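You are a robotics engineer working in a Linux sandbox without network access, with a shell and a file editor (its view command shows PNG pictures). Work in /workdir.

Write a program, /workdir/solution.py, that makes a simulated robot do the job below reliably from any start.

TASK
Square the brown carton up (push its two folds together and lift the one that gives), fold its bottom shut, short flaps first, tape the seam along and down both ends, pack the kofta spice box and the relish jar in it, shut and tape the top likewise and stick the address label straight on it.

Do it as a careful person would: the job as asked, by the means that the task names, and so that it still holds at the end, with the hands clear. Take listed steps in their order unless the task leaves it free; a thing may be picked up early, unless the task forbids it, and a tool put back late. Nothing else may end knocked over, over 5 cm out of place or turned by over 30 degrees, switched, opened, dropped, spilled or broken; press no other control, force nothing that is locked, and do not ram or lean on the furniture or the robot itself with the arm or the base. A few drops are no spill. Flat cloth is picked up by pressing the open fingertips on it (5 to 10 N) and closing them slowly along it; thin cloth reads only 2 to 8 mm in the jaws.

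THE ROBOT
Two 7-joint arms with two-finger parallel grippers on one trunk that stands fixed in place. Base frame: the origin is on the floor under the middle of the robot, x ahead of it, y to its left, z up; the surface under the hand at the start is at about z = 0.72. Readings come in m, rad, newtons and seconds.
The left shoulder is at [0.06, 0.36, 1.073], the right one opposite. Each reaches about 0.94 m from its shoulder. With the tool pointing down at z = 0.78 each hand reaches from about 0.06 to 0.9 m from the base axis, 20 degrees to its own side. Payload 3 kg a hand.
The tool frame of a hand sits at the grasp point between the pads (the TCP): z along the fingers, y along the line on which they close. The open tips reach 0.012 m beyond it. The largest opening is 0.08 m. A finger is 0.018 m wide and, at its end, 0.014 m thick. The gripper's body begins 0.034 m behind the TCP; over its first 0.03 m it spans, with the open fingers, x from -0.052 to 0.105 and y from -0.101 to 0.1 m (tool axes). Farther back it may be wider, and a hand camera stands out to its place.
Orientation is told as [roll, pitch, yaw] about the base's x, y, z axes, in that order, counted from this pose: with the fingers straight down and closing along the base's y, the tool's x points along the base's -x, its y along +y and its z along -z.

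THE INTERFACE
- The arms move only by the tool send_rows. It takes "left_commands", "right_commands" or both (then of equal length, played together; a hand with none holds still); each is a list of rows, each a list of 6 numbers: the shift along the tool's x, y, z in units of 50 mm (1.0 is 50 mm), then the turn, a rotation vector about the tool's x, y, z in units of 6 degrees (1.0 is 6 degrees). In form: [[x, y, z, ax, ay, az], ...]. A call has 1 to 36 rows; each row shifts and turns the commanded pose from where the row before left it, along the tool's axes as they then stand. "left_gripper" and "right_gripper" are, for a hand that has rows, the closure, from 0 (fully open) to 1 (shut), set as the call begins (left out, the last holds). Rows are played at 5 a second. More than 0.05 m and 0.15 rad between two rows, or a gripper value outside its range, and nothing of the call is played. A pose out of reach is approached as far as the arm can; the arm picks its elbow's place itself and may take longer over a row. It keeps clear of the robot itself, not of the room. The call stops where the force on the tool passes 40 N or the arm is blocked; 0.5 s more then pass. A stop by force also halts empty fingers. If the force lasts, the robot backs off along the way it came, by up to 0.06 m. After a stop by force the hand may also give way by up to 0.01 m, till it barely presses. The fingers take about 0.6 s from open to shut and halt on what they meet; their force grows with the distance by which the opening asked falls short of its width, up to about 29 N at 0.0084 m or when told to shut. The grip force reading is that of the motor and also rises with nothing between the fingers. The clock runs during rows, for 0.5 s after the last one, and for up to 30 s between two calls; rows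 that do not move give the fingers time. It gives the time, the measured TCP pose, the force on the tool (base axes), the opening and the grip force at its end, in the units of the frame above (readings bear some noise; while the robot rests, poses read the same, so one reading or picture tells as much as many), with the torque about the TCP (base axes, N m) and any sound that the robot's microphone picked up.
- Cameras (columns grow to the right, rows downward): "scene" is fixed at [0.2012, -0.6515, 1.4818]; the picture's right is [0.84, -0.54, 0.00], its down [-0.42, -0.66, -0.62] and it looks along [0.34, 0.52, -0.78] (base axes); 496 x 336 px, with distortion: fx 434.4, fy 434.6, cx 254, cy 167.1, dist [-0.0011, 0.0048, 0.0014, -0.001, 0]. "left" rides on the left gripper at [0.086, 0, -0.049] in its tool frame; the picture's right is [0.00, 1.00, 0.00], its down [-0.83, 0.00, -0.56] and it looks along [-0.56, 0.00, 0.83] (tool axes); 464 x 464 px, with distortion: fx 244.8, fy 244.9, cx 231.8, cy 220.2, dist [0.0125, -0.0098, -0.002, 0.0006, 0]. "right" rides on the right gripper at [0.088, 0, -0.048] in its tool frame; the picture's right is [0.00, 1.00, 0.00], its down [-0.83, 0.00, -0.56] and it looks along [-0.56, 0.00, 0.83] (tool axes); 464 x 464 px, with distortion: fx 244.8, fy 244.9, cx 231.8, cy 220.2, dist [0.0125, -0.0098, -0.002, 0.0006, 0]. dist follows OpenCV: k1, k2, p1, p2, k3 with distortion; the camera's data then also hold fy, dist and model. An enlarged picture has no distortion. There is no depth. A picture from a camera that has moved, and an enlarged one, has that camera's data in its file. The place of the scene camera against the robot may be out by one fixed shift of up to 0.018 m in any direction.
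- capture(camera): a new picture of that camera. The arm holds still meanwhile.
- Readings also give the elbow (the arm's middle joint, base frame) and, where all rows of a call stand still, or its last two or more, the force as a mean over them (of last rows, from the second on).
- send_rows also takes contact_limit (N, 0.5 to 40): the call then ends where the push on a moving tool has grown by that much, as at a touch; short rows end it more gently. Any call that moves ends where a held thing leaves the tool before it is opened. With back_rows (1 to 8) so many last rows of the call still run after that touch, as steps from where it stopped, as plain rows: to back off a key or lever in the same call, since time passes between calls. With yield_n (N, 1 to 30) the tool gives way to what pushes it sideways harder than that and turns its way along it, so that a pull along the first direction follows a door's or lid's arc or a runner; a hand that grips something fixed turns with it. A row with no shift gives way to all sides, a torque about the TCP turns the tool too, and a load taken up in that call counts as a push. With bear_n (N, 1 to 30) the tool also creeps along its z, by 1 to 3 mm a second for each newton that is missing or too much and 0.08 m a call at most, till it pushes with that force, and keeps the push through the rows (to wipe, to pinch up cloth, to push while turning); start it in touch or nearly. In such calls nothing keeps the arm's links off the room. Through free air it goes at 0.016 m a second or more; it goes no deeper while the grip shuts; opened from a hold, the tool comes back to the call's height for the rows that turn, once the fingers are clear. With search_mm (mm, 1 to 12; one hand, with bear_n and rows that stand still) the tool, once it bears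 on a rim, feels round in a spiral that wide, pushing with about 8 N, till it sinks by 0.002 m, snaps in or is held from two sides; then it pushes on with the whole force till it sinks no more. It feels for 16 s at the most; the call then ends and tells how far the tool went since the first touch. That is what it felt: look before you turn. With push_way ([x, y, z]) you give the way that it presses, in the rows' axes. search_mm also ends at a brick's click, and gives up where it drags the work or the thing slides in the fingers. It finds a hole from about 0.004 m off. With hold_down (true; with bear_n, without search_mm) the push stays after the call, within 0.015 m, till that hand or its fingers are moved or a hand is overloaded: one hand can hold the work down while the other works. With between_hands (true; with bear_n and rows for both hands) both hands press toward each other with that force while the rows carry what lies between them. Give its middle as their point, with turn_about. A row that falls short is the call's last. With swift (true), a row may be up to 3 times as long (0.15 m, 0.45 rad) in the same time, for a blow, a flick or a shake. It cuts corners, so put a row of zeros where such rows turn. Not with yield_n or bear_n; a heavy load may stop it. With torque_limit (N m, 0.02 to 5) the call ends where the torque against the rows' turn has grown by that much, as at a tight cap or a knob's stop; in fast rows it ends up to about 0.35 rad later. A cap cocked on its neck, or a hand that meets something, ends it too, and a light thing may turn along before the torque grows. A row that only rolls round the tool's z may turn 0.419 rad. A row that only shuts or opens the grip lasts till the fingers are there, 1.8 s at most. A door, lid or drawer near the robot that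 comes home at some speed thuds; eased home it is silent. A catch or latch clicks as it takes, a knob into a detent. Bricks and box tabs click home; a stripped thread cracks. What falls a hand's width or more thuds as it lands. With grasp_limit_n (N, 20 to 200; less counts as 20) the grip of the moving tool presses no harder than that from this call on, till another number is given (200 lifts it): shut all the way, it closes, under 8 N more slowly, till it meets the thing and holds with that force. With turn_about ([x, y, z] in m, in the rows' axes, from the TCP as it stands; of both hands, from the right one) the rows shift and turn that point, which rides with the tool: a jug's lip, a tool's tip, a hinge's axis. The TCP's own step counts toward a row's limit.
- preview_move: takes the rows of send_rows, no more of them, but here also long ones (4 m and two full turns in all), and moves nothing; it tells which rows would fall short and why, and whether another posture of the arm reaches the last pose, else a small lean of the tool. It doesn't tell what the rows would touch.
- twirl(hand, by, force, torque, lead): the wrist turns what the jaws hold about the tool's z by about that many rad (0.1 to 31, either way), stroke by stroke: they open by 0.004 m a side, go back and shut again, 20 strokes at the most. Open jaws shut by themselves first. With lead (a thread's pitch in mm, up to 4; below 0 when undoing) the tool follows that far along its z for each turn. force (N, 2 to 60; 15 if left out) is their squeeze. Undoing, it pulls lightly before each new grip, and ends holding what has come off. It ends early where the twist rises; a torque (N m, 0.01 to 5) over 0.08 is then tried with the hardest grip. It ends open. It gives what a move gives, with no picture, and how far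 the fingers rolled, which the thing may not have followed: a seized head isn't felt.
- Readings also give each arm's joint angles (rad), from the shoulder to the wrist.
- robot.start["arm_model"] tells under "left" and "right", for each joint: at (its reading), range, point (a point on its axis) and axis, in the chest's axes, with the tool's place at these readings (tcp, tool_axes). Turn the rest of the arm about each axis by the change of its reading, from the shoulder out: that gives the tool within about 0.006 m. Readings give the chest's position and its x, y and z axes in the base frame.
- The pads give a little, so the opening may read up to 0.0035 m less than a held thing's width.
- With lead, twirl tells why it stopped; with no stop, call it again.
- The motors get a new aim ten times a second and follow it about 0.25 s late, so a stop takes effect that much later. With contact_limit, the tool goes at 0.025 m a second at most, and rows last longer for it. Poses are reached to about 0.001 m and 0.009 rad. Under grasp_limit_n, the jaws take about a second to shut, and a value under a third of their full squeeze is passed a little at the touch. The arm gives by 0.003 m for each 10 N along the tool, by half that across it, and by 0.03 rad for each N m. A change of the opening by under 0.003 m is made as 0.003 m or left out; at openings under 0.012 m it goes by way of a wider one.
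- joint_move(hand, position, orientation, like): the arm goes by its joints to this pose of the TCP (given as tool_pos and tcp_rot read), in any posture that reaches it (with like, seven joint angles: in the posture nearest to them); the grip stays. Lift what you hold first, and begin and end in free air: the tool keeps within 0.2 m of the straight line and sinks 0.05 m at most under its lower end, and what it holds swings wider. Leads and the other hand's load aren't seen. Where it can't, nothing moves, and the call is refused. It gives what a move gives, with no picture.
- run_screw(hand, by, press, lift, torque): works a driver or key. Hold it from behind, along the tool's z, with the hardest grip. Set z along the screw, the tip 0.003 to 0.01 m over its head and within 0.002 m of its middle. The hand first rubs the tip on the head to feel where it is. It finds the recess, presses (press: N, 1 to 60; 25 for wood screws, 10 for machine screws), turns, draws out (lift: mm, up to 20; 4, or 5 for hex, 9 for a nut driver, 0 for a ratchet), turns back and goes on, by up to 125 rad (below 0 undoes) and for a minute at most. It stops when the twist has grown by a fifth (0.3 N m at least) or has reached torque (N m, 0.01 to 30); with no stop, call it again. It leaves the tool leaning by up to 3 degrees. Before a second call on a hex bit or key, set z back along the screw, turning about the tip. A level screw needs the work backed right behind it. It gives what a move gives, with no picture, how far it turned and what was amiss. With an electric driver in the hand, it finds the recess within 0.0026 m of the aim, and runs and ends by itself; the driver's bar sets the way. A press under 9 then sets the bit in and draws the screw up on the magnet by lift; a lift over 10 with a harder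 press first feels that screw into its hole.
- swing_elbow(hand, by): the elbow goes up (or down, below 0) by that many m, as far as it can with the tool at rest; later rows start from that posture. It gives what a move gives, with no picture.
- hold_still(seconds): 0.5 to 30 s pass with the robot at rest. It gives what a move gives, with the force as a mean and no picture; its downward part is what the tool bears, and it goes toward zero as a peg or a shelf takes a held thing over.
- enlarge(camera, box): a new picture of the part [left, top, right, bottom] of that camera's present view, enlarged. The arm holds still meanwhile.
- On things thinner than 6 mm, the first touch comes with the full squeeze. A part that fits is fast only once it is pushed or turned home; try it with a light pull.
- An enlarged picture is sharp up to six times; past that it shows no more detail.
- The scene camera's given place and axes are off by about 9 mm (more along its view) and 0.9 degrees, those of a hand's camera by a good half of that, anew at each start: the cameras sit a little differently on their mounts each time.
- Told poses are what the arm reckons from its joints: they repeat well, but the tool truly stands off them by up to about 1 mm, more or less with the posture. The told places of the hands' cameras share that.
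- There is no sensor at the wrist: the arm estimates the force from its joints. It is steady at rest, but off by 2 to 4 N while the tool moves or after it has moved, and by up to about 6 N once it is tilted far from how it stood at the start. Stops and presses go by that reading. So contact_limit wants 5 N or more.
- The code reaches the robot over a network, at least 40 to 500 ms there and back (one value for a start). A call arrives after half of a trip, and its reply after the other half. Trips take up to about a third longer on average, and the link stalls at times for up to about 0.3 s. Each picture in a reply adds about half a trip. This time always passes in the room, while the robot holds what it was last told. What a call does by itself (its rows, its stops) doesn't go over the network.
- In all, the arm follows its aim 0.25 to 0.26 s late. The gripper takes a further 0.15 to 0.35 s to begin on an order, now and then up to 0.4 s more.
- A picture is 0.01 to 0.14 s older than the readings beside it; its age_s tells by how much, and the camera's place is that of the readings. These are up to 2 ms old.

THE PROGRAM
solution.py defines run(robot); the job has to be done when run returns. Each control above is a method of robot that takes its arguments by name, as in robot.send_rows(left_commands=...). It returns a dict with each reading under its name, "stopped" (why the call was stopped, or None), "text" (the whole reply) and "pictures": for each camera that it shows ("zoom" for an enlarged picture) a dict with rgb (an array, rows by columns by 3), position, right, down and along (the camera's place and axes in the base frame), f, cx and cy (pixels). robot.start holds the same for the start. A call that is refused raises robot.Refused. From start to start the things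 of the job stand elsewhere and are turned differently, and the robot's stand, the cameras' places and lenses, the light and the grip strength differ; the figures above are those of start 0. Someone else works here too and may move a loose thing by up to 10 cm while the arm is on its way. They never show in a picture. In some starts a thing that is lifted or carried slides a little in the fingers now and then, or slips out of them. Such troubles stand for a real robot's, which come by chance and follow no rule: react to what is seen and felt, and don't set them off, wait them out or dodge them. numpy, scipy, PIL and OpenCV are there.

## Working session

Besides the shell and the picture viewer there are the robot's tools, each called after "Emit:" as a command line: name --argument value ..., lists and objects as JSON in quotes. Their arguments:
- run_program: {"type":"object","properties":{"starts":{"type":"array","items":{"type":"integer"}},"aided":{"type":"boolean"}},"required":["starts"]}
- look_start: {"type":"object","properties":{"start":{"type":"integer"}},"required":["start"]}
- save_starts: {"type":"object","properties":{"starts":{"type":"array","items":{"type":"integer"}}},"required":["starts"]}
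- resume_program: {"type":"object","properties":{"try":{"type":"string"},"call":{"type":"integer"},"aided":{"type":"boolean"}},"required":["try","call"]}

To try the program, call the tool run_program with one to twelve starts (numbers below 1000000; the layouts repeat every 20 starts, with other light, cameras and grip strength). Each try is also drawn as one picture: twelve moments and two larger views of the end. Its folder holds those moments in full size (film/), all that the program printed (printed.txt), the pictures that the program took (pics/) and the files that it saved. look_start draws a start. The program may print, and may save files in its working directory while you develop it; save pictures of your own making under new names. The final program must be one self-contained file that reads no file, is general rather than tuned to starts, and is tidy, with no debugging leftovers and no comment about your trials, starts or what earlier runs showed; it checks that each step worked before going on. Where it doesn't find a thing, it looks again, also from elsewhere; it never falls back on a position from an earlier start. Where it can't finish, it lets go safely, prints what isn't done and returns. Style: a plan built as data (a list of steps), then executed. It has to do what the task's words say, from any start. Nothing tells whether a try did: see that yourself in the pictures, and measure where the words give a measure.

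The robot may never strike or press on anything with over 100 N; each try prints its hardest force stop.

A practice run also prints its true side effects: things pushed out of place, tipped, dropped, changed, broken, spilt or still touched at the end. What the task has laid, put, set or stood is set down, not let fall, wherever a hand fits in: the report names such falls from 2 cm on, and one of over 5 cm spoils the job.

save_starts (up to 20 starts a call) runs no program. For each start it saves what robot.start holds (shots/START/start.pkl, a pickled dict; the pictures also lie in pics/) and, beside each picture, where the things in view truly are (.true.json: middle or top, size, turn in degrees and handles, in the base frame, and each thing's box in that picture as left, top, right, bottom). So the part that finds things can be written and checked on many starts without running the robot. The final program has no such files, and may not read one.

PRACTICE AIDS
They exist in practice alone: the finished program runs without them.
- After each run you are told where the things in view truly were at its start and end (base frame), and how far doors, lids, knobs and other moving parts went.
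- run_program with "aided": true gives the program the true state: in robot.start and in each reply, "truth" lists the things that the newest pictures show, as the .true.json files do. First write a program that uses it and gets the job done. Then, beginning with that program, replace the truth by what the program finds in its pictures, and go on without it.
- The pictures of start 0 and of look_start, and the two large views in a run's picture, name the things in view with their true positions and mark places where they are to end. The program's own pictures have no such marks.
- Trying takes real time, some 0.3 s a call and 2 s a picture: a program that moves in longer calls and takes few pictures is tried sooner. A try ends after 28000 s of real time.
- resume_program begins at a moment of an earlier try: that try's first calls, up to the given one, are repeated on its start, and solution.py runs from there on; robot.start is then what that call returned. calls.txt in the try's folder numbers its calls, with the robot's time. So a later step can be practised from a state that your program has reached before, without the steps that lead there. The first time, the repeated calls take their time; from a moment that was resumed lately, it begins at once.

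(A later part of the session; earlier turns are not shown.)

```bash
cd /workdir/dev; cat src/m_close* src/p_pack* src/y_plan*
```

```text
# ---------------------------------------------------------------- steps: flaps and tape

def fold_by_edge(job, hand, flap):
    """Takes a long flap by its edge and folds it flat; the push is mostly downward, so the carton stays put."""
    arms, start = job.arms, min(flap.angle, 55)

    def on_edge(angle, push=0.0015):
        return flap.on_edge(angle, hand_axes(flap.out, lean=np.interp(angle, (-20, 0, 60), (33, 25, 35))), push)

    arms.fly(hand, on_edge(start, -0.008).raised(0.05), on_edge(start, -0.008), grip=1, step=0.03, rest=1)
    arms.go(hand, on_edge(start), step=0.005, rest=2)
    arms.go(hand, *map(on_edge, np.arange(start + 3, 60, 3)), step=0.005)
    arms.go(hand, *[flap.on_face(angle, radius, hand_axes(flap.out, lean=38))
                    for angle, radius in ((65, 0.062), (75, 0.05), (85, 0.045), (92, 0.042))], step=0.006, rest=2)


def fold_long_flaps(job):
    """The left hand holds the short flaps down while the right folds one long flap; then it folds the other."""
    arms, carton = job.arms, job.carton
    left, right = job.flap(LEFT_SIDE), job.flap(RIGHT_SIDE)
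    holding = tip_at(carton.at(0, 0.03, job.rim - 0.008), hand_axes(carton.across, lean=12))
    arms.fly_both([holding.raised(0.14), Pose(right.hinge + right.out * 0.08 + Z * 0.17, hand_axes(right.out, lean=25))], grips=(0, 1))
    if left.angle < 25:
        arms.go("left", holding.raised(0.06), step=0.03)
        arms.go("left", holding, step=0.006, rest=2)
        fold_by_edge(job, "right", right)
        arms.go("left", holding.raised(0.04), holding.raised(0.13), step=0.02)
        fold_by_edge(job, "left", left)
    else:
        fold_by_edge(job, "left", left)
        fold_by_edge(job, "right", right)
    arms.go_both([arms.aim[hand].moved(Z * 0.09 + flap.out * 0.02) for hand, flap in zip(HANDS, (left, right))], step=0.015)
    job.measure_standing((45, 85, 45, 85))


def hold_seam(job, along):
    """The left fingers, one on each long flap, press them flat."""
    pose = astride_seam(job.carton, job.rim, along)
    job.arms.fly("left", pose.raised(0.13), pose.raised(0.055), grip=0)
    job.arms.go("left", pose, step=0.006, rest=1)


def measure_gun_grip(job):
    """How the gun lies in the right hand, since it may have slid or turned between the fingers."""
    hand = job.arms.pose("right")

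    def grip(values):
        return Pose(GUN_GRIP.p + vec(values[0], 0, values[1]), turn(Y, values[2]) @ GUN_GRIP.R)

    def faces(values):
        axes = hand.R @ grip(values).R.T
        return gun_faces(hand.p - axes @ grip(values).p, axes, ((-0.11, GUN_HANDLE[0][1]), *GUN_HANDLE[1:]))

    values, found = fit_outline([job.look("right")], Outline(faces, GUN.contrast), (0, 0, 0), (0.01, 0.01, 8), (30, 18, 10, 6, 4))
    if found < 0.3:
        pass
    return GUN_GRIP


def tape_seam(job):
    """Runs the gun up the far end, along the seam and down the near end, cuts the tape and lays the gun back."""
    arms, carton = job.arms, job.carton
    aside = Pose(carton.at(0, 0.26, job.rim + 0.17), hand_axes(carton.across))
    wall, top = END + ROLLER_RADIUS, CARD / 2 + ROLLER_RADIUS

    def roll(*ways, **options):
        arms.go("right", *[gun_on(carton, job.rim, *way, grip) for way in ways], **options)

    arms.fly_both([astride_seam(carton, job.rim, -0.085).moved(Z * 0.17 + carton.across * 0.06), PARK["right"]], grips=(0, None))
    rest = take(job, "gun", "right", moving_grasps)
    above = gun_on(carton, job.rim, wall + 0.015, 0.04, 92)
    beside = above.moved(-carton.across * 0.16 - carton.along * 0.1)
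    arms.go("right", *skimming(rest, beside), step=0.035, spin=6)
    hold_seam(job, -0.085)
    arms.go("right", beside, above, step=0.035, rest=1)
    grip = measure_gun_grip(job)

    roll((wall + 0.012, -0.06, 92), step=0.02)
    roll((wall - 0.012, -0.06, 92), step=0.004, rest=1)
    roll((wall - 0.012, -0.005, 92), step=0.005, rest=1)
    roll((wall + 0.004, 0, 92), (wall, 0.021, 90), (0.104, 0.021, 85), step=0.005)
    roll((0.104, top - 0.002, 85), step=0.003, rest=1)
    arms.go("left", arms.aim["left"].raised(0.08))
    arms.fly("left", aside)
    roll((0.1, top - 0.004, 60), (0.09, top - 0.005, 50), step=0.005, spin=4)
    roll((0, top - 0.005, 50), (-0.085, top - 0.005, 42), step=0.008)
    hold_seam(job, 0.05)
    roll((-0.11, top - 0.004, 38), (-0.124, top - 0.003, 38), (-0.132, 0.003, 38), (-0.132, -0.008, 38), step=0.004)
    roll((0.006 - wall, -0.008, 38), step=0.003, rest=1)
    roll((0.006 - wall, -0.058, 38), step=0.005, rest=1)
    arms.heard = ""
    roll((0.005 - wall, -0.058, 48), (0.001 - wall, -0.058, 57), spin=3, rest=2)
    roll((-wall - 0.02, -0.058, 50), step=0.015)
    if "snap" not in arms.heard:
        roll((-wall - 0.02, 0.05, 50), step=0.015)
    beside = arms.aim["right"].moved(-carton.across * 0.15)
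    arms.go_both((arms.aim["left"].raised(0.12), beside), step=0.03)
    measure_gun_grip(job)
    arms.go("right", *skimming(beside, rest), step=0.035, spin=6)
    set_down(job, rest)
    job.note("gun", job.places["gun"])
    views = job.watch(carton.at(z=job.rim), (carton.yaw + 28, carton.yaw - 140))
    job.measure_standing(SHUT, views=views)
    require(tape_shows(views, job.carton, job.rim), "the tape doesn't lie as it should")
    job.seen_done.add(job.rim)


def splay_long_flaps(job):
    """Bends the long flaps outward, to make way for the hand that packs."""
    arms = job.arms
    flaps = job.flap(LEFT_SIDE), job.flap(RIGHT_SIDE)

    def inside(angle, gap=0.0):
        return [flap.on_face(angle, 0.062, hand_axes(flap.out, lean=15), -1, gap) for flap in flaps]

    start = max(flap.angle for flap in flaps)
    arms.fly_both([pose.raised(0.06) for pose in inside(start, 0.012)], grips=(1, 1), rest=2)
    arms.go_both(inside(start, 0.012), step=0.03)
    arms.go_both(*map(inside, np.linspace(start, -100, 11)), step=0.008, rest=1)
    arms.go_both(*map(inside, (-80, -60, -40)), step=0.025)
    job.inside = interior(job.measure_standing((-50, 0, -50, 0)), job.carton)


def fold_short_flap(job, hand, which):
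    """One hand folds a short top flap in, past level, so that it springs back no farther than half way."""
    arms, flap = job.arms, job.flap(which)
    camera_way, start = job.carton.across * (1 if hand == "left" else -1), flap.angle

    def folding(angle, push=0.0015):
        R = turn(np.cross(Z, camera_way), -8) @ hand_axes(camera_way, flap.out, np.clip(90 - angle, 0, 25))
        return flap.on_edge(angle, R, push) if angle < 66 else flap.on_face(angle, np.interp(angle, (105, 120), (0.062, 0.052)), R)

    arms.fly_both([folding(start, -0.008).raised(0.07) if each == hand else PARK[each] for each in HANDS], grips=(1, 1))
    arms.go(hand, folding(start, -0.008), step=0.03, rest=1)
    arms.go(hand, folding(start), step=0.005, rest=2)
    arms.go(hand, *map(folding, np.linspace(start, 120, 40)), step=0.006, rest=2)
    arms.go(hand, *map(folding, (100, 80)), folding(50, -0.01), folding(50, -0.01).raised(0.08), step=0.02)
    job.measure_standing(np.where(np.arange(4) == which, 62, job.flaps))


def raise_long_flaps(job):
    """Both hands stand the splayed long flaps up again."""
    arms = job.arms
    flaps = job.flap(LEFT_SIDE), job.flap(RIGHT_SIDE)

    def outside(angle, gap=0.0):
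        return [flap.beside_edge(angle, gap) for flap in flaps]

    start = min(flap.angle for flap in flaps)
    arms.fly_both([pose.raised(0.1) for pose in outside(start, 0.016)], outside(start, 0.016), grips=(1, 1))
    arms.go_both(*map(outside, np.linspace(start, 5, 12)), step=0.007, rest=2)
    arms.go_both(outside(-20), outside(-40), step=0.02)
    job.measure_standing((-16, 62, -16, 62))

# ---------------------------------------------------------------- steps: packing and labelling

def now_inside(job, name):
    """Whether something new shows in the carton; it then counts as packed."""
    inside = interior(job.measure_standing(), job.carton)
    if changed_area(job.inside, inside) > 0.0005:
        job.inside = inside
        job.seen_done.add(name)
    return name in job.seen_done


def pack(job, name, side):
    """The right hand stands the thing on the carton's floor, against the long wall on that side."""
    arms = job.arms
    arrange(job, name)
    arms.fly("left", ASIDE)
    take(job, name, "right", packing_grasps)
    out = job.carton.across * side
    half = JAR_RADIUS if name == "jar" else BOX_SIZE[0] / 2
    pose = packing_grasp(name, job.carton.shifted(0, side * (WIDTH / 2 - half - 0.002)), out, FLOOR)
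    inward = pose.moved(-out * 0.009)
    arms.rise("right", height=pose.p[2] + 0.195, step=0.035)
    arms.fly("right", inward.raised(0.195), step=0.035, rest=1)
    job.look("right")
    arms.go("right", inward.raised(0.075), pose.raised(0.05), step=0.02)
    set_down(job, pose)
    arms.go("right", pose.raised(0.05), inward.raised(0.1), step=0.02)
    require(now_inside(job, name), f"the {name} is not in the carton")


def stick_label(job):
    """The left hand peels the label off and lays its free end on the lid; the right presses and wipes it on."""
    arms, carton = job.arms, job.carton
    label = job.places["label"]
    arms.fly_both([tip_at(label.at(-0.1, 0, 0.98), pitched(label.along, 55)), PARK["right"]], grips=(0.55, 1), rest=1)
    label = job.seek("label", [job.look("left")], near=label)
    pinch = tip_at(label.at(0.017 - LABEL_LENGTH / 2, 0, LABEL_Z), pitched(label.along, 40))
    arms.fly("left", pinch.moved(Z * 0.1 - label.along * 0.04), pinch.moved(-label.along * 0.04))
    arms.go("left", pinch, step=0.015, rest=1)
    arms.go("left", grip=1, rest=4)
    arms.go("left", *[pinch.moved(Z * up - label.along * back) for back, up in ((0.005, 0.01), (0.015, 0.03), (0.03, 0.06), (0.05, 0.12))],
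            step=0.008, rest=1)
    job.look("left")

    def holding(along, up, pitch):
        return tip_at(carton.at(along, LABEL_ACROSS, job.rim + CARD / 2 + up), pitched(carton.along, pitch))

    def pinning(up):
        return touching(carton.at(0.022, LABEL_ACROSS - 0.004, job.rim + CARD / 2 + up), Z,
                        hand_axes(heading(carton.yaw + 112), lean=-38))

    def wiping(along, up):
        return touching(carton.at(along, LABEL_ACROSS, job.rim + CARD / 2 + up), Z, hand_axes(-carton.along, lean=-25))

    arms.rise("left", height=1.0)
    arms.fly("left", holding(-0.035, 0.17, 30), holding(-0.035, 0.1, 30), step=0.03, rest=2)
    job.look("left")
    arms.go("left", *[holding(*way) for way in ((-0.035, 0.06, 30), (-0.045, 0.045, 33), (-0.051, 0.03, 36), (-0.054, 0.018, 39))],
            step=0.006, spin=3, rest=1)
    beside = pinning(0.012).moved(-carton.across * 0.12)
    arms.fly("right", beside.raised(0.12), beside, pinning(0.012))
    arms.go("right", pinning(-0.003), step=0.004, rest=1)
    arms.go("left", grip=0.9, rest=3)
    arms.go("left", holding(-0.07, 0.026, 39), holding(-0.1, 0.04, 39), step=0.006)
    arms.go("left", holding(-0.1, 0.1, 45).moved(carton.across * 0.1))
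    arms.fly("left", PARK["left"])
    arms.go("right", pinning(0.06))
    for grip in (1, 0.52):
        arms.fly("right", wiping(0.034, 0.06), wiping(0.034, 0.01), grip=grip, rest=2)
        arms.go("right", wiping(0.034, -0.002), step=0.004, rest=1)
        arms.go("right", wiping(-0.074, -0.002), step=0.012, rest=1)
        arms.go("right", wiping(-0.074, 0.06))
    views = job.measure_standing(SHUT)
    on_lid = LABEL._replace(faces=lambda values: label_faces(values, job.rim + CARD / 2))
    values, found = fit_outline(views, on_lid, job.carton.shifted(-0.014, LABEL_ACROSS), (0.02, 0.02, 10))
    require(found > 0.4 and abs(values[2] - job.carton.yaw) < 6, "the label doesn't lie straight on the lid")
    job.seen_done.add("label")

# ---------------------------------------------------------------- the plan

class Step(NamedTuple):
    name: str
    action: Callable
    done: Callable          # tells from the latest pictures whether the step has worked
    back: int = 0           # how many earlier steps are checked again before another try
    tries: int = 3


def seen(what):
    return lambda job: what in job.seen_done


def folded(flaps, least=-90, most=135):
    return lambda job: all(least < job.flaps[which] < most for which in flaps)


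LONG, SHORT = (RIGHT_SIDE, LEFT_SIDE), (FAR_END, NEAR_END)

PLAN = [
    Step("look over the table", survey, seen("survey")),
    Step("make room", clear_room, room_is_clear, tries=6),
    Step("lay the flat carton clear", slide_flat, lambda job: job.shear > 6 or job.carton.distance(job.spots["square"]) < 0.008, 1, 5),
    Step("square the carton up", square_up, lambda job: job.shear > 60, 2, 4),
    Step("stand it bottom up", stand_up, lambda job: job.rim, 1),
    Step("fold the bottom's short flaps", fold_short_flaps_together, folded(SHORT, 50)),
    Step("turn it for taping", turn_to_work, at_work_place),
    Step("fold the bottom's long flaps", fold_long_flaps, folded(LONG, 25), 1),
    Step("tape the bottom", tape_seam, seen(RIM_INVERTED), tries=4),
    Step("turn it upright", turn_over, lambda job: job.rim == RIM_UPRIGHT),
    Step("spread the top open", splay_long_flaps, folded(LONG, most=-42)),
    Step("pack the spice box", partial(pack, name="box", side=1), seen("box"), tries=5),
    Step("pack the relish jar", partial(pack, name="jar", side=-1), seen("jar"), tries=5),
    Step("fold the top's far short flap", partial(fold_short_flap, hand="right", which=FAR_END), folded([FAR_END], 50)),
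    Step("fold the top's near short flap", partial(fold_short_flap, hand="left", which=NEAR_END), folded([NEAR_END], 50)),
    Step("raise the top's long flaps", raise_long_flaps, folded(LONG, -25)),
    Step("fold the top's long flaps", fold_long_flaps, folded(LONG, 25), 1),
    Step("tape the top", tape_seam, seen(RIM_UPRIGHT), tries=4),
    Step("stick the label on", stick_label, seen("label"), tries=2),
]


def let_go(job):
    """Sets down what is still held and takes the hands up."""
    arms = job.arms
    if job.held:
        name, hand, rest = job.held
        with suppress(Trouble):
            if arms.width(hand) > 0.0012:
                if arms.aim[hand].p[2] > rest.p[2] + 0.05:
                    arms.rise(hand, height=0.98)
                    arms.fly(hand, rest.at_height(0.98), step=0.035, spin=6)
                set_down(job, rest)
        job.held = None
        arms.go(hand, grip=1 - OPENING[name] / 0.08, rest=4)
    for hand in HANDS:
        with suppress(Trouble):
            arms.rise(hand)


def take_stock(job):
    """Looks where the carton is now, and whatever else has been in the hands."""
    if "survey" in job.seen_done:
        job.find_carton()
        for name in set(job.places) - set(job.shapes) - job.seen_done:
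            if job.inside is None or name == "gun" or not now_inside(job, name):
                job.seek(name)


def perform(job, step):
    try:
        job.untwist()
        step.action(job)
    except Trouble as trouble:
        print(f"Trouble on trying to {step.name}: {trouble}")
        let_go(job)
        take_stock(job)


def run(robot):
    job, number, tried = Job(robot), 0, Counter()
    try:
        while number < len(PLAN):
            step = PLAN[number]
            if step.done(job):
                number += 1
                continue
            tried[number] += 1
            require(tried[number] <= step.tries, "it doesn't work")
            perform(job, step)
            if not step.done(job):
                number -= step.back
        print("The carton is packed, taped and labelled.")
    except Trouble as trouble:
        let_go(job)
        print(f"Stopped, as {trouble}. Not done:", "; ".join(step.name for step in PLAN[number:]))
```

```bash
cd /workdir/dev; cat src/c_view* src/d_things*
```

```text
# ---------------------------------------------------------------- pictures

class View:
    """An undistorted hand-camera picture, with colours relative to the table's grey."""

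    def __init__(self, picture, mount, grey=None):
        self.focal = vec(picture["f"], picture.get("fy", picture["f"]))
        self.middle = vec(picture["cx"], picture["cy"])
        lens = np.array([[self.focal[0], 0, self.middle[0]], [0, self.focal[1], self.middle[1]], [0, 0, 1]])
        rgb = cv2.undistort(np.ascontiguousarray(picture["rgb"]), lens, np.asarray(picture.get("dist", np.zeros(5))))
        self.size = vec(*rgb.shape[1::-1])
        self.told_place = np.asarray(picture["position"], float)
        self.told_axes = np.column_stack([picture["right"], picture["down"], picture["along"]])
        self.mount = mount
        self.grey = self.commonest_grey(rgb) if grey is None else grey
        self.rgb = rgb.astype(np.float32) / self.grey.astype(np.float32)
        r, g, b = np.moveaxis(cv2.GaussianBlur(self.rgb, (0, 0), 0.9) + 0.02, -1, 0)
        self.redness, self.yellowness, self.light = np.log(r / g), np.log(g / b), (r + g + b) / 3
        self.free = np.ones(r.shape, bool)          # not hidden by the hand or anything in it

    @staticmethod
    def commonest_grey(rgb):
        pixels = cv2.blur(rgb, (5, 5))[:290:3, ::3].reshape(-1, 3).astype(float) + 1
        pixels = pixels[(np.ptp(pixels, axis=1) < 0.26 * pixels.max(1)) & (pixels[:, 0] < 1.1 * pixels[:, 2])]
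        grey = np.median(pixels, axis=0)
        return np.median(pixels[np.abs(pixels / grey - 1).max(1) < 0.25], axis=0)

    def camera(self, mount=None):
        mount = self.mount if mount is None else mount
        return self.told_place + self.told_axes @ mount[:3], self.told_axes @ Rotation.from_rotvec(mount[3:]).as_matrix()

    def project(self, points, mount=None):
        place, axes = self.camera(mount)
        local = (points - place) @ axes
        return self.middle + self.focal * local[..., :2] / np.maximum(local[..., 2:], 0.01)

    def silhouette(self, faces, grow=0):
        mask = np.zeros(self.light.shape, np.uint8)
        for face in faces:
            if ((face - self.told_place) @ self.told_axes[:, 2]).min() > 0.015:
                cv2.fillConvexPoly(mask, np.rint(self.project(face) * 16).astype(np.int32), 1, shift=4)
        if grow:
            mask = (cv2.dilate if grow > 0 else cv2.erode)(mask, np.ones((2 * abs(grow) + 1,) * 2, np.uint8))
        return mask > 0

    def hide(self, blocks):
        self.free &= ~self.silhouette([face for block in blocks for face in block.faces()], 3)

    def sample(self, image, points):
        """The image's values at points in space; NaN where the view doesn't show them."""
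        pixels = np.clip(self.project(points), -9, 9999).astype(np.float32)
        shown = np.where(self.free, image, np.nan).astype(np.float32)
        return cv2.remap(shown, pixels[..., 0], pixels[..., 1], cv2.INTER_LINEAR, borderValue=np.nan)

    def share(self, mask, faces):
        """The part of the faces' picture that the mask covers."""
        region = self.silhouette(faces) & self.free
        return mask[region].mean() if region.sum() > 12 else np.nan

    @property
    def neutral(self):
        return (np.abs(self.redness) < 0.08) & (np.abs(self.yellowness) < 0.11)

    @property
    def table(self):
        return self.neutral & (self.light > 0.6) & (self.light < 1.3)

    @property
    def card(self):
        return (self.redness > 0.11) & (self.redness < 0.31) & (self.yellowness > 0.14) & (self.yellowness < 0.46)

    @property
    def brown(self):
        return (self.redness > 0.1) & (self.redness < 0.65) & (self.yellowness > 0.12)

    @property
    def yellow(self):
        glare = (self.light > 1.4) & (self.yellowness > 0.33)
        return (self.redness > -0.05) & (self.redness < 0.55) & ((self.yellowness > 0.56) & (self.light > 0.75) | glare)

    @property
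    def red(self):
        return (self.redness > 0.42) & (self.yellowness < 0.45 * self.redness)

    @property
    def white(self):
        return (self.light > 1.5) & (np.abs(self.redness) < 0.15) & (np.abs(self.yellowness) < 0.2)

    @property
    def pale(self):
        return (self.light > 1.22) & (np.abs(self.redness) < 0.13) & (np.abs(self.yellowness) < 0.22)

    @property
    def warm(self):
        return (self.redness > 0.09) & (self.redness + self.yellowness > 0.18)

    @property
    def ribbed(self):
        """How much the picture looks like the cut edge of corrugated card."""
        level = np.log(self.rgb[..., 0] + 0.05)
        detail = np.abs(cv2.GaussianBlur(level, (0, 0), 0.7) - cv2.GaussianBlur(level, (0, 0), 2.5))
        return np.clip(cv2.GaussianBlur(detail * self.brown, (0, 0), 1.5) / 0.12, 0, 1)

    @property
    def warmth(self):
        return self.rgb[..., 0] - self.rgb[..., 2]


class Outline(NamedTuple):
    """How a thing stands out: its faces from its parameters, and (signal, inside, outside) from a view."""
    faces: Callable
    contrast: Callable


class EdgeMatch:
    """Points on an outline's silhouette, each paired with the nearest fitting edge in one view."""

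    def __init__(self, view, outline, values, reach):
        self.view, self.outline = view, outline
        faces = outline.faces(values)
        covered = view.silhouette(faces)
        ends, parts, normals, first = [], [], [], 0
        for face in faces:
            corners = view.project(face)
            for k, corner in enumerate(corners):
                step = corners[(k + 1) % len(face)] - corner
                length = np.linalg.norm(step)
                if 1.5 < length < 1500:
                    normal = vec(step[1], -step[0]) / length
                    normal *= np.sign(normal @ (corner - corners.mean(0)))
                    count = max(1, int(length / 5))
                    parts += list((np.arange(count) + 0.5) / count)
                    ends += [(first + k, first + (k + 1) % len(face))] * count
                    normals += [normal] * count
            first += len(face)
        self.ends, self.parts = np.array(ends, int).reshape(-1, 2), np.array(parts)[:, None]
        self.normals = np.array(normals).reshape(-1, 2)
        self.targets = view.project(self.points(faces))
        self.keep((self.targets > 4).all(1) & (self.targets < view.size - 5).all(1))
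        self.keep(~self.look(covered, vec(1.8))[:, 0] & ~self.look(covered, vec(4))[:, 0]
                  & self.look(view.free, vec(-3, 3)).all(1))
        self.expected = len(self.parts)

        signal, inside, outside = outline.contrast(view)
        steps = np.arange(-reach - 1, reach + 1.1, 0.5)
        fall = -gaussian_filter1d(self.look(signal, steps), 1.6, axis=1, order=1, mode="nearest")
        fits = self.look(inside & view.free, steps - 2.5) & self.look(outside & view.free, steps + 2.5)
        fits &= (fall > np.roll(fall, 1, 1)) & (fall >= np.roll(fall, -1, 1)) & (np.abs(steps) <= reach) & (fall > 0.008)
        best = np.clip(np.argmax(fits * fall / (1 + np.abs(steps) / reach), axis=1), 1, len(steps) - 2)
        before, peak, after = (fall[np.arange(len(best)), best + k] for k in (-1, 0, 1))
        offsets = steps[best] + 0.25 * (after - before) / np.maximum(2 * peak - before - after, 1e-9)
        self.targets = self.targets + self.normals * offsets[:, None]
        self.keep(fits.any(1))

    def keep(self, chosen):
        self.ends, self.parts, self.normals, self.targets = (
            a[chosen] for a in (self.ends, self.parts, self.normals, self.targets))

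    def look(self, image, steps):
        pixels = self.targets[:, None] + self.normals[:, None] * steps[None, :, None]
        return map_coordinates(image, [pixels[..., 1], pixels[..., 0]], order=int(image.dtype != bool), mode="nearest")

    def points(self, faces):
        corners = np.concatenate(faces)
        return corners[self.ends[:, 0]] * (1 - self.parts) + corners[self.ends[:, 1]] * self.parts

    def misses(self, faces, mount=None):
        return ((self.view.project(self.points(faces), mount) - self.targets) * self.normals).sum(1)


def fit_outline(views, outline, guess, spread, reaches=(12, 7, 4, 2.5, 2.5)):
    """Parameters that lay the outline on the views' edges, and the part of it that found its edge."""
    guess, spread = np.asarray(guess, float), np.asarray(spread, float)
    steps = np.zeros(len(guess))
    for reach in reaches:
        matches = [EdgeMatch(view, outline, guess + steps * spread, reach) for view in views]

        def misses(s):
            faces = outline.faces(guess + s * spread)
            return np.concatenate([match.misses(faces) for match in matches] + [s])
        result = least_squares(misses, steps, loss="cauchy", f_scale=reach / 4, max_nfev=8)
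        steps = result.x
    found = (np.abs(result.fun[:-len(steps)]) < 1.2).sum()
    return guess + steps * spread, found / max(20, sum(match.expected for match in matches))


def fit_mount(views, things):
    """The camera's offset on its mount (shift, turn) that makes its views of the things agree."""
    spread = np.concatenate([vec(0.005, 0.005, 0.005, 0.008, 0.008, 0.008)] + [vec(0.05, 0.05, 20)] * len(things))
    guess = np.concatenate([views[0].mount] + [place for _, place in things])
    steps = np.zeros(len(guess))
    for reach in (12, 8, 5, 3, 2.5):
        values = guess + steps * spread
        for view in views:
            view.mount = values[:6]
        matches = [[EdgeMatch(view, outline, place, reach) for view in views]
                   for (outline, _), place in zip(things, values[6:].reshape(-1, 3))]

        def misses(s):
            trial = guess + s * spread
            shapes = [outline.faces(place) for (outline, _), place in zip(things, trial[6:].reshape(-1, 3))]
            return np.concatenate([m.misses(faces, trial[:6]) for row, faces in zip(matches, shapes) for m in row] + [s])
        steps = least_squares(misses, steps, loss="cauchy", f_scale=reach / 4, max_nfev=8).x
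    for view in views:
        view.mount = (guess + steps * spread)[:6]
    return views[0].mount


class Chart:
    """A grid over a level area, to lay views on."""

    def __init__(self, xs, ys, cell):
        self.cell = cell
        self.grid = np.stack(np.meshgrid(np.arange(*xs, cell), np.arange(*ys, cell), [0.0], indexing="ij"), -1)[:, :, 0]

    def mean(self, views, colour, z):
        """How much of the colour the views show on the level z; NaN where none shows it."""
        layers = np.array([view.sample(colour(view), self.grid + Z * z) for view in views])
        count = np.isfinite(layers).sum(0)
        return np.where(count > 0, np.nansum(layers, 0) / np.maximum(count, 1), np.nan)

    def best_place(self, chart, faces, yaws, rim=0.008):
        """The place where the flat shape is best filled and least surrounded by the charted colour."""
        half = int((max(np.abs(face[:, :2]).max() for face in faces(Place(0, 0))) * 1.5 + rim) / self.cell)
        chart = np.nan_to_num(chart.astype(np.float32), nan=0.25)
        best = (-np.inf, None)
        for yaw in yaws:
            shape = np.zeros((2 * half + 1,) * 2, np.uint8)
            for face in faces(Place(0, 0, yaw)):
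                cv2.fillConvexPoly(shape, np.rint((face[:, 1::-1] / self.cell + half) * 16).astype(np.int32), 1, shift=4)
            ring = cv2.dilate(shape, np.ones((3, 3), np.uint8), iterations=int(np.ceil(rim / self.cell))) - shape
            score = cv2.filter2D(chart, -1, (shape / shape.sum() - 0.7 * ring / ring.sum()).astype(np.float32),
                                 borderType=cv2.BORDER_REPLICATE)
            top = np.unravel_index(score.argmax(), score.shape)
            if score[top] > best[0]:
                best = (score[top], Place(*self.grid[top][:2], yaw))
        return best[1], best[0]


# ---------------------------------------------------------------- shapes of the things

RIGHT_SIDE, FAR_END, LEFT_SIDE, NEAR_END = range(4)
OPEN, SHUT = (0, 0, 0, 0), (90, 90, 90, 90)      # flap angles, in that order
GUN_ROLLER = vec(0.1412, -0.0502, 0)             # gun axes: handle to nose, towards the blade, up when it lies
GUN_ROLL = vec(0.036, 0.009, 0)
GUN_HANDLE = ((-0.153, -0.019), (-0.0282, -0.0062), (-0.015, 0.015))
GUN_Z, ROLLER_RADIUS, ROLL_RADIUS, HUB_RADIUS, ROLL_HALF = TABLE + 0.029, 0.0123, 0.0535, 0.037, 0.025
LEAFLET_WIDTH, LEAFLET_HEIGHT, LEAFLET_LEAN = 0.42, 0.32, 35


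def hand_blocks(pose, opening=0.0, whole=True):
    """The gripper, and with `whole` its camera and wrist too, as boxes."""
    gap = opening / 2
    spans = [((-0.02, 0.02), (-0.102, 0.102), (-0.105 if whole else -0.06, -0.034))]
    for s in (-1, 1):
        spans += [((-0.01, 0.01), sorted((s * gap, s * (gap + 0.015))), (-0.008, TIP)),
                  ((-0.011, 0.011), sorted((s * (gap + 0.002), s * (gap + 0.027))), (-0.036, -0.008))]
    if whole:
        spans += [((-0.052, -0.02), (-0.017, 0.017), (-0.08, -0.045)), ((0.078, 0.115), (-0.016, 0.016), (-0.083, -0.05)),
                  ((0.02, 0.09), (-0.01, 0.01), (-0.13, -0.083)), ((-0.046, 0.046), (-0.046, 0.046), (-0.27, -0.105))]
    return [Block.spanning(pose.p, pose.R, *span) for span in spans]


def tube_faces(origin, along, across, tube, shear, lower, upper):
    """Both faces of the four walls and eight flaps; the origin is the middle of the first wall's inner face."""
    slant = WIDTH * (along * cos(shear) + across * sin(shear))
    start = origin - along * LENGTH / 2
    ring = [start, start + along * LENGTH, start + along * LENGTH + slant, start + slant, start]
    sense = np.cross(along, across)
    faces = []
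    for k in range(4):
        span = ring[k + 1] - ring[k]
        way = unit(span)
        out = np.cross(way, sense)
        half = HEIGHT / 2 - SHORT_DROP * (k % 2)
        gap = way * (0.003 if k % 2 else 0.001)
        middle = ring[k] + out * CARD / 2
        for side in (-CARD / 2, CARD / 2):
            faces.append(quad(middle + out * side - tube * half, span, tube * 2 * half))
            for end, angle in ((-tube, lower[k]), (tube, upper[k])):
                normal = out * cos(angle) + end * sin(angle)
                faces.append(quad(middle + end * half + gap + normal * side, span - 2 * gap,
                                  FLAP * (end * cos(angle) - out * sin(angle))))
    return faces


def lying_faces(values):
    """The carton on a long wall: that wall's place, then how far it is opened."""
    place = Place(*values[:3])
    shear = values[3] if len(values) > 3 else 2.0
    return tube_faces(place.at(z=TABLE + CARD), place.along, Z, place.across, shear, OPEN, OPEN)


def standing_faces(values, rim):
    """The carton with its upper hinges at `rim`: place, angle between the walls, the four upper flaps."""
    place, shear = Place(*values[:3]), values[3]
    origin = place.at(-WIDTH / 2 * cos(shear), -WIDTH / 2 * sin(shear), rim - HEIGHT / 2)
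    return tube_faces(origin, place.along, place.across, Z, shear, OPEN if rim == RIM_INVERTED else SHUT, values[4:8])


def label_faces(values, z=LABEL_Z):
    place = Place(*values[:3])
    return [quad(place.at(-LABEL_LENGTH / 2, -LABEL_WIDTH / 2, z), place.along * LABEL_LENGTH, place.across * LABEL_WIDTH)]


def leaflet_faces(place):
    """The leaflet's foot, as it shows on a chart of the table."""
    return [quad(place.at(0, -LEAFLET_WIDTH / 2), place.across * LEAFLET_WIDTH, place.along * 0.04)]


def lid_faces(values):
    return [disc(vec(values[0], values[1], TABLE + JAR_HEIGHT - drop), JAR_RADIUS - inset)
            for drop, inset in ((0, 0.001), (0.006, 0), (0.012, 0))]


def gun_faces(centre, axes, handle=GUN_HANDLE):
    """The gun's red parts: handle and hub."""
    hub = centre + disc(GUN_ROLL + Z * ROLL_HALF, HUB_RADIUS, 28) @ axes.T
    return Block.spanning(centre, axes, *handle).faces() + [hub]


def blocks_of(name, place):
    """A thing on the table (of the carton, its flat state) as boxes to keep clear of."""
    if name == "carton":
        return [Block.standing(place, (-0.112, 0.262), (-0.127, 0.127), (0, 0.013))]
    if name == "jar":
        return [Block.standing(place.shifted(0, 0, yaw), (-0.026, 0.026), (-0.014, 0.014), (0, JAR_HEIGHT))
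                for yaw in (0, 60, 120)]
    if name == "box":
        return [Block(place.at(z=TABLE + BOX_SIZE[2] / 2), place.axes, BOX_SIZE / 2)]
    if name == "gun":
        roll = place.shifted(*GUN_ROLL[:2])
        return ([Block.standing(roll.shifted(0, 0, yaw), (-0.054, 0.054), (-0.023, 0.023), (0, 0.058)) for yaw in (0, 45, 90, 135)]
                + [Block.standing(place, *GUN_HANDLE[:2], (0, 0.045)), Block.standing(place, (0.08, 0.155), (-0.063, -0.015), (0, 0.056))])
    if name == "label":
        return [Block.standing(place, (-0.033, 0.086), (-0.06, 0.06), (0, 0.075)),
                Block.standing(place, (-0.057, -0.033), (-0.038, 0.038), (0.06, 0.076))]
    axes = turn(place.across, LEAFLET_LEAN) @ place.axes
    return [Block.spanning(place.at(), axes, (0, 0.05), (-LEAFLET_WIDTH / 2, LEAFLET_WIDTH / 2), (0, LEAFLET_HEIGHT))]


def standing_block(place, rim, splay):
    half = SIDE + FLAP * sin(max(0, splay))
    return Block.standing(place, (-END, END), (-half, half), (0, rim + FLAP - TABLE))


def block_faces(name, place):
    return [face for block in blocks_of(name, place) for face in block.faces()]


def card_contrast(view):
    return view.warmth, view.brown, view.neutral


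def filled(mask, size):
    return cv2.morphologyEx(mask.astype(np.uint8), cv2.MORPH_CLOSE, np.ones((size, size), np.uint8)) > 0


LYING = Outline(lying_faces, card_contrast)
LABEL = Outline(label_faces, lambda v: (v.rgb.min(2), v.white, ~v.white))
JAR = Outline(lid_faces, lambda v: (v.rgb[..., 1] - v.rgb[..., 2], v.yellow, ~v.yellow))
BOX = Outline(lambda values: block_faces("box", Place(*values)), lambda v: (v.warmth, v.warm, v.neutral))
GUN = Outline(lambda values: gun_faces(Place(*values).at(z=GUN_Z), Place(*values).axes),
              lambda v: (v.rgb[..., 0] - 2 * v.rgb[..., 1] + 0.8 * v.rgb[..., 2], v.red, ~v.red))


class Looks(NamedTuple):
    """How to search for a thing: its shape and colour, the level that shows it, the yaws it may have."""
    faces: Callable
    colour: Callable
    z: float
    yaws: range
    least_score: float
    outline: Outline = None


LOOKS = {
    "carton": Looks(lying_faces, lambda v: v.card, TABLE + 0.008, range(-140, -39, 4), 0.5, LYING),
    "label": Looks(label_faces, lambda v: filled(v.white, 7), LABEL_Z, range(-60, 61, 6), 0.45, LABEL),
    "leaflet": Looks(leaflet_faces, lambda v: filled(v.pale & v.free, 25), TABLE + 0.01, range(-24, 25, 2), 0.3),
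    "jar": Looks(lid_faces, lambda v: v.yellow, TABLE + JAR_HEIGHT - 0.003, range(1), 0.45, JAR),
    "box": Looks(BOX.faces, lambda v: filled(v.warm, 7), TABLE + 0.03, range(0, 180, 10), 0.45, BOX),
    "gun": Looks(GUN.faces, lambda v: v.red, TABLE + 0.05, range(-90, 91, 5), 0.45, GUN),
}


def find(name, views, near=None, others=(), roughly=False):
    """The thing's place in the views, leaving the faces of other things aside; None if it isn't there."""
    looks = LOOKS[name]
    large = name in ("carton", "leaflet")
    span = 0.42 if large or name == "gun" else 0.2
    xs, ys = ((0.15, 1.05), (-0.95, 0.65)) if near is None else np.add.outer(near[:2], (-span, span))
    chart = Chart(xs, ys, 0.006 if large else 0.003)
    colour = chart.mean(views, lambda v: looks.colour(v) & ~v.silhouette(others, 1), looks.z)
    for _ in range(4):
        place, score = chart.best_place(colour, looks.faces, looks.yaws)
        if score < looks.least_score:
            break
        if roughly or looks.outline is None:
            return place
        values, found = fit_outline(views, looks.outline, place, (0.02, 0.02, 10), (7, 4, 2.5, 2.5))
        if found > 0.4:
            return Place(*values)
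        colour[np.hypot(chart.grid[..., 0] - place.x, chart.grid[..., 1] - place.y) < 0.035] = 0
    return None


def fit_standing(views, rim, guess, shear, flaps):
    """Place, wall angle and upper flap angles of the standing carton, and how well they fit the views."""
    outline = Outline(lambda values: standing_faces(values, rim), card_contrast)
    gains = [view.free * (2.0 * view.brown - 1) for view in views]
    ribs = [view.ribbed for view in views]

    def refined(values, *reaches):
        return fit_outline(views, outline, values, (0.02, 0.02, 8, 8 if shear < 85 else 1.5, 3, 3, 3, 3), reaches)

    def evidence(values, k):
        faces = outline.faces(values)
        inner, outer = faces[6 * k + 2], faces[6 * k + 5]
        edge = np.linspace(inner[2] + outer[2], inner[3] + outer[3], 60)[None] / 2
        return sum(gain[view.silhouette(faces)].sum() / 4000 + np.nansum(view.sample(rib, edge)) / 60
                   for view, gain, rib in zip(views, gains, ribs))

    values = vec(*guess, shear, *flaps)
    for reaches in ((20, 12, 7, 4), (7, 4)):
        values, _ = refined(values, *reaches)
        for k in range(0 if flaps is SHUT else 4):
            values = max((np.where(np.arange(8) == 4 + k, angle, values) for angle in range(-70, 93, 2)),
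                         key=lambda trial: evidence(trial, k))
    return refined(values, 5, 3, 2.5)


def tape_shows(views, carton, rim):
    """Whether tape, which is redder than the card, lies all along the seam and down both ends."""
    def excess(view, line):
        tape, card = (np.nanmean(view.sample(view.redness, np.array([line + carton.across * a for a in offsets])), 0)
                      for offsets in ((-0.01, 0.01), (-0.05, 0.05)))
        return np.nan_to_num(tape - card)

    seam = np.linspace(carton.at(-0.1, 0, rim), carton.at(0.1, 0, rim), 40)
    ends = [np.linspace(carton.at(end * END, 0, rim - 0.008), carton.at(end * END, 0, rim - 0.035), 10) for end in (1, -1)]
    stretches = [np.max([excess(view, seam) for view in views], 0), *map(excess, views, ends)]
    return all((stretch > 0.035).mean() > 0.85 for stretch in stretches)


def interior(views, carton):
    """The inside of the upright carton, as each view shows it."""
    points = placed(Chart((-0.1, 0.1), (-0.07, 0.07), 0.002).grid, carton) + Z * (TABLE + 0.045)
    return np.log(np.array([[view.sample(channel, points) for channel in np.moveaxis(view.rgb, -1, 0)] for view in views]) + 0.05)


def changed_area(before, after):
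    change = np.abs(np.nan_to_num(after - before)).max(1) > 0.33
    return max(cv2.erode(part.astype(np.uint8), np.ones((4, 4), np.uint8)).sum() for part in change) * 0.002 ** 2


def find_table(views):
    """The table's front left corner, with `along` pointing away from the front edge."""
    chart = Chart((0.2, 0.8), (-0.7, 0.75), 0.004)
    grey = chart.mean(views, lambda v: v.table, TABLE)
    points, grey = chart.grid[np.isfinite(grey)], grey[np.isfinite(grey)]

    def sharpest_rise(positions, values):
        bins = ((positions - positions.min()) / chart.cell).astype(int)
        profile = np.bincount(bins, values) / np.maximum(np.bincount(bins), 20)
        rise = gaussian_filter1d(profile, 2, order=1, mode="nearest") * (np.cumsum(profile) < 8)
        return rise.max(), positions.min() + chart.cell * (rise.argmax() + 0.5)

    (_, front), yaw = max((sharpest_rise(points @ heading(yaw), grey), yaw) for yaw in np.arange(-12, 12.1, 0.5))
    strip = np.abs(points @ heading(yaw) - front - 0.16) < 0.14
    _, left = sharpest_rise(points[strip] @ heading(yaw - 90), grey[strip])
    return Place(*(heading(yaw) * front + heading(yaw - 90) * left)[:2], yaw)
```

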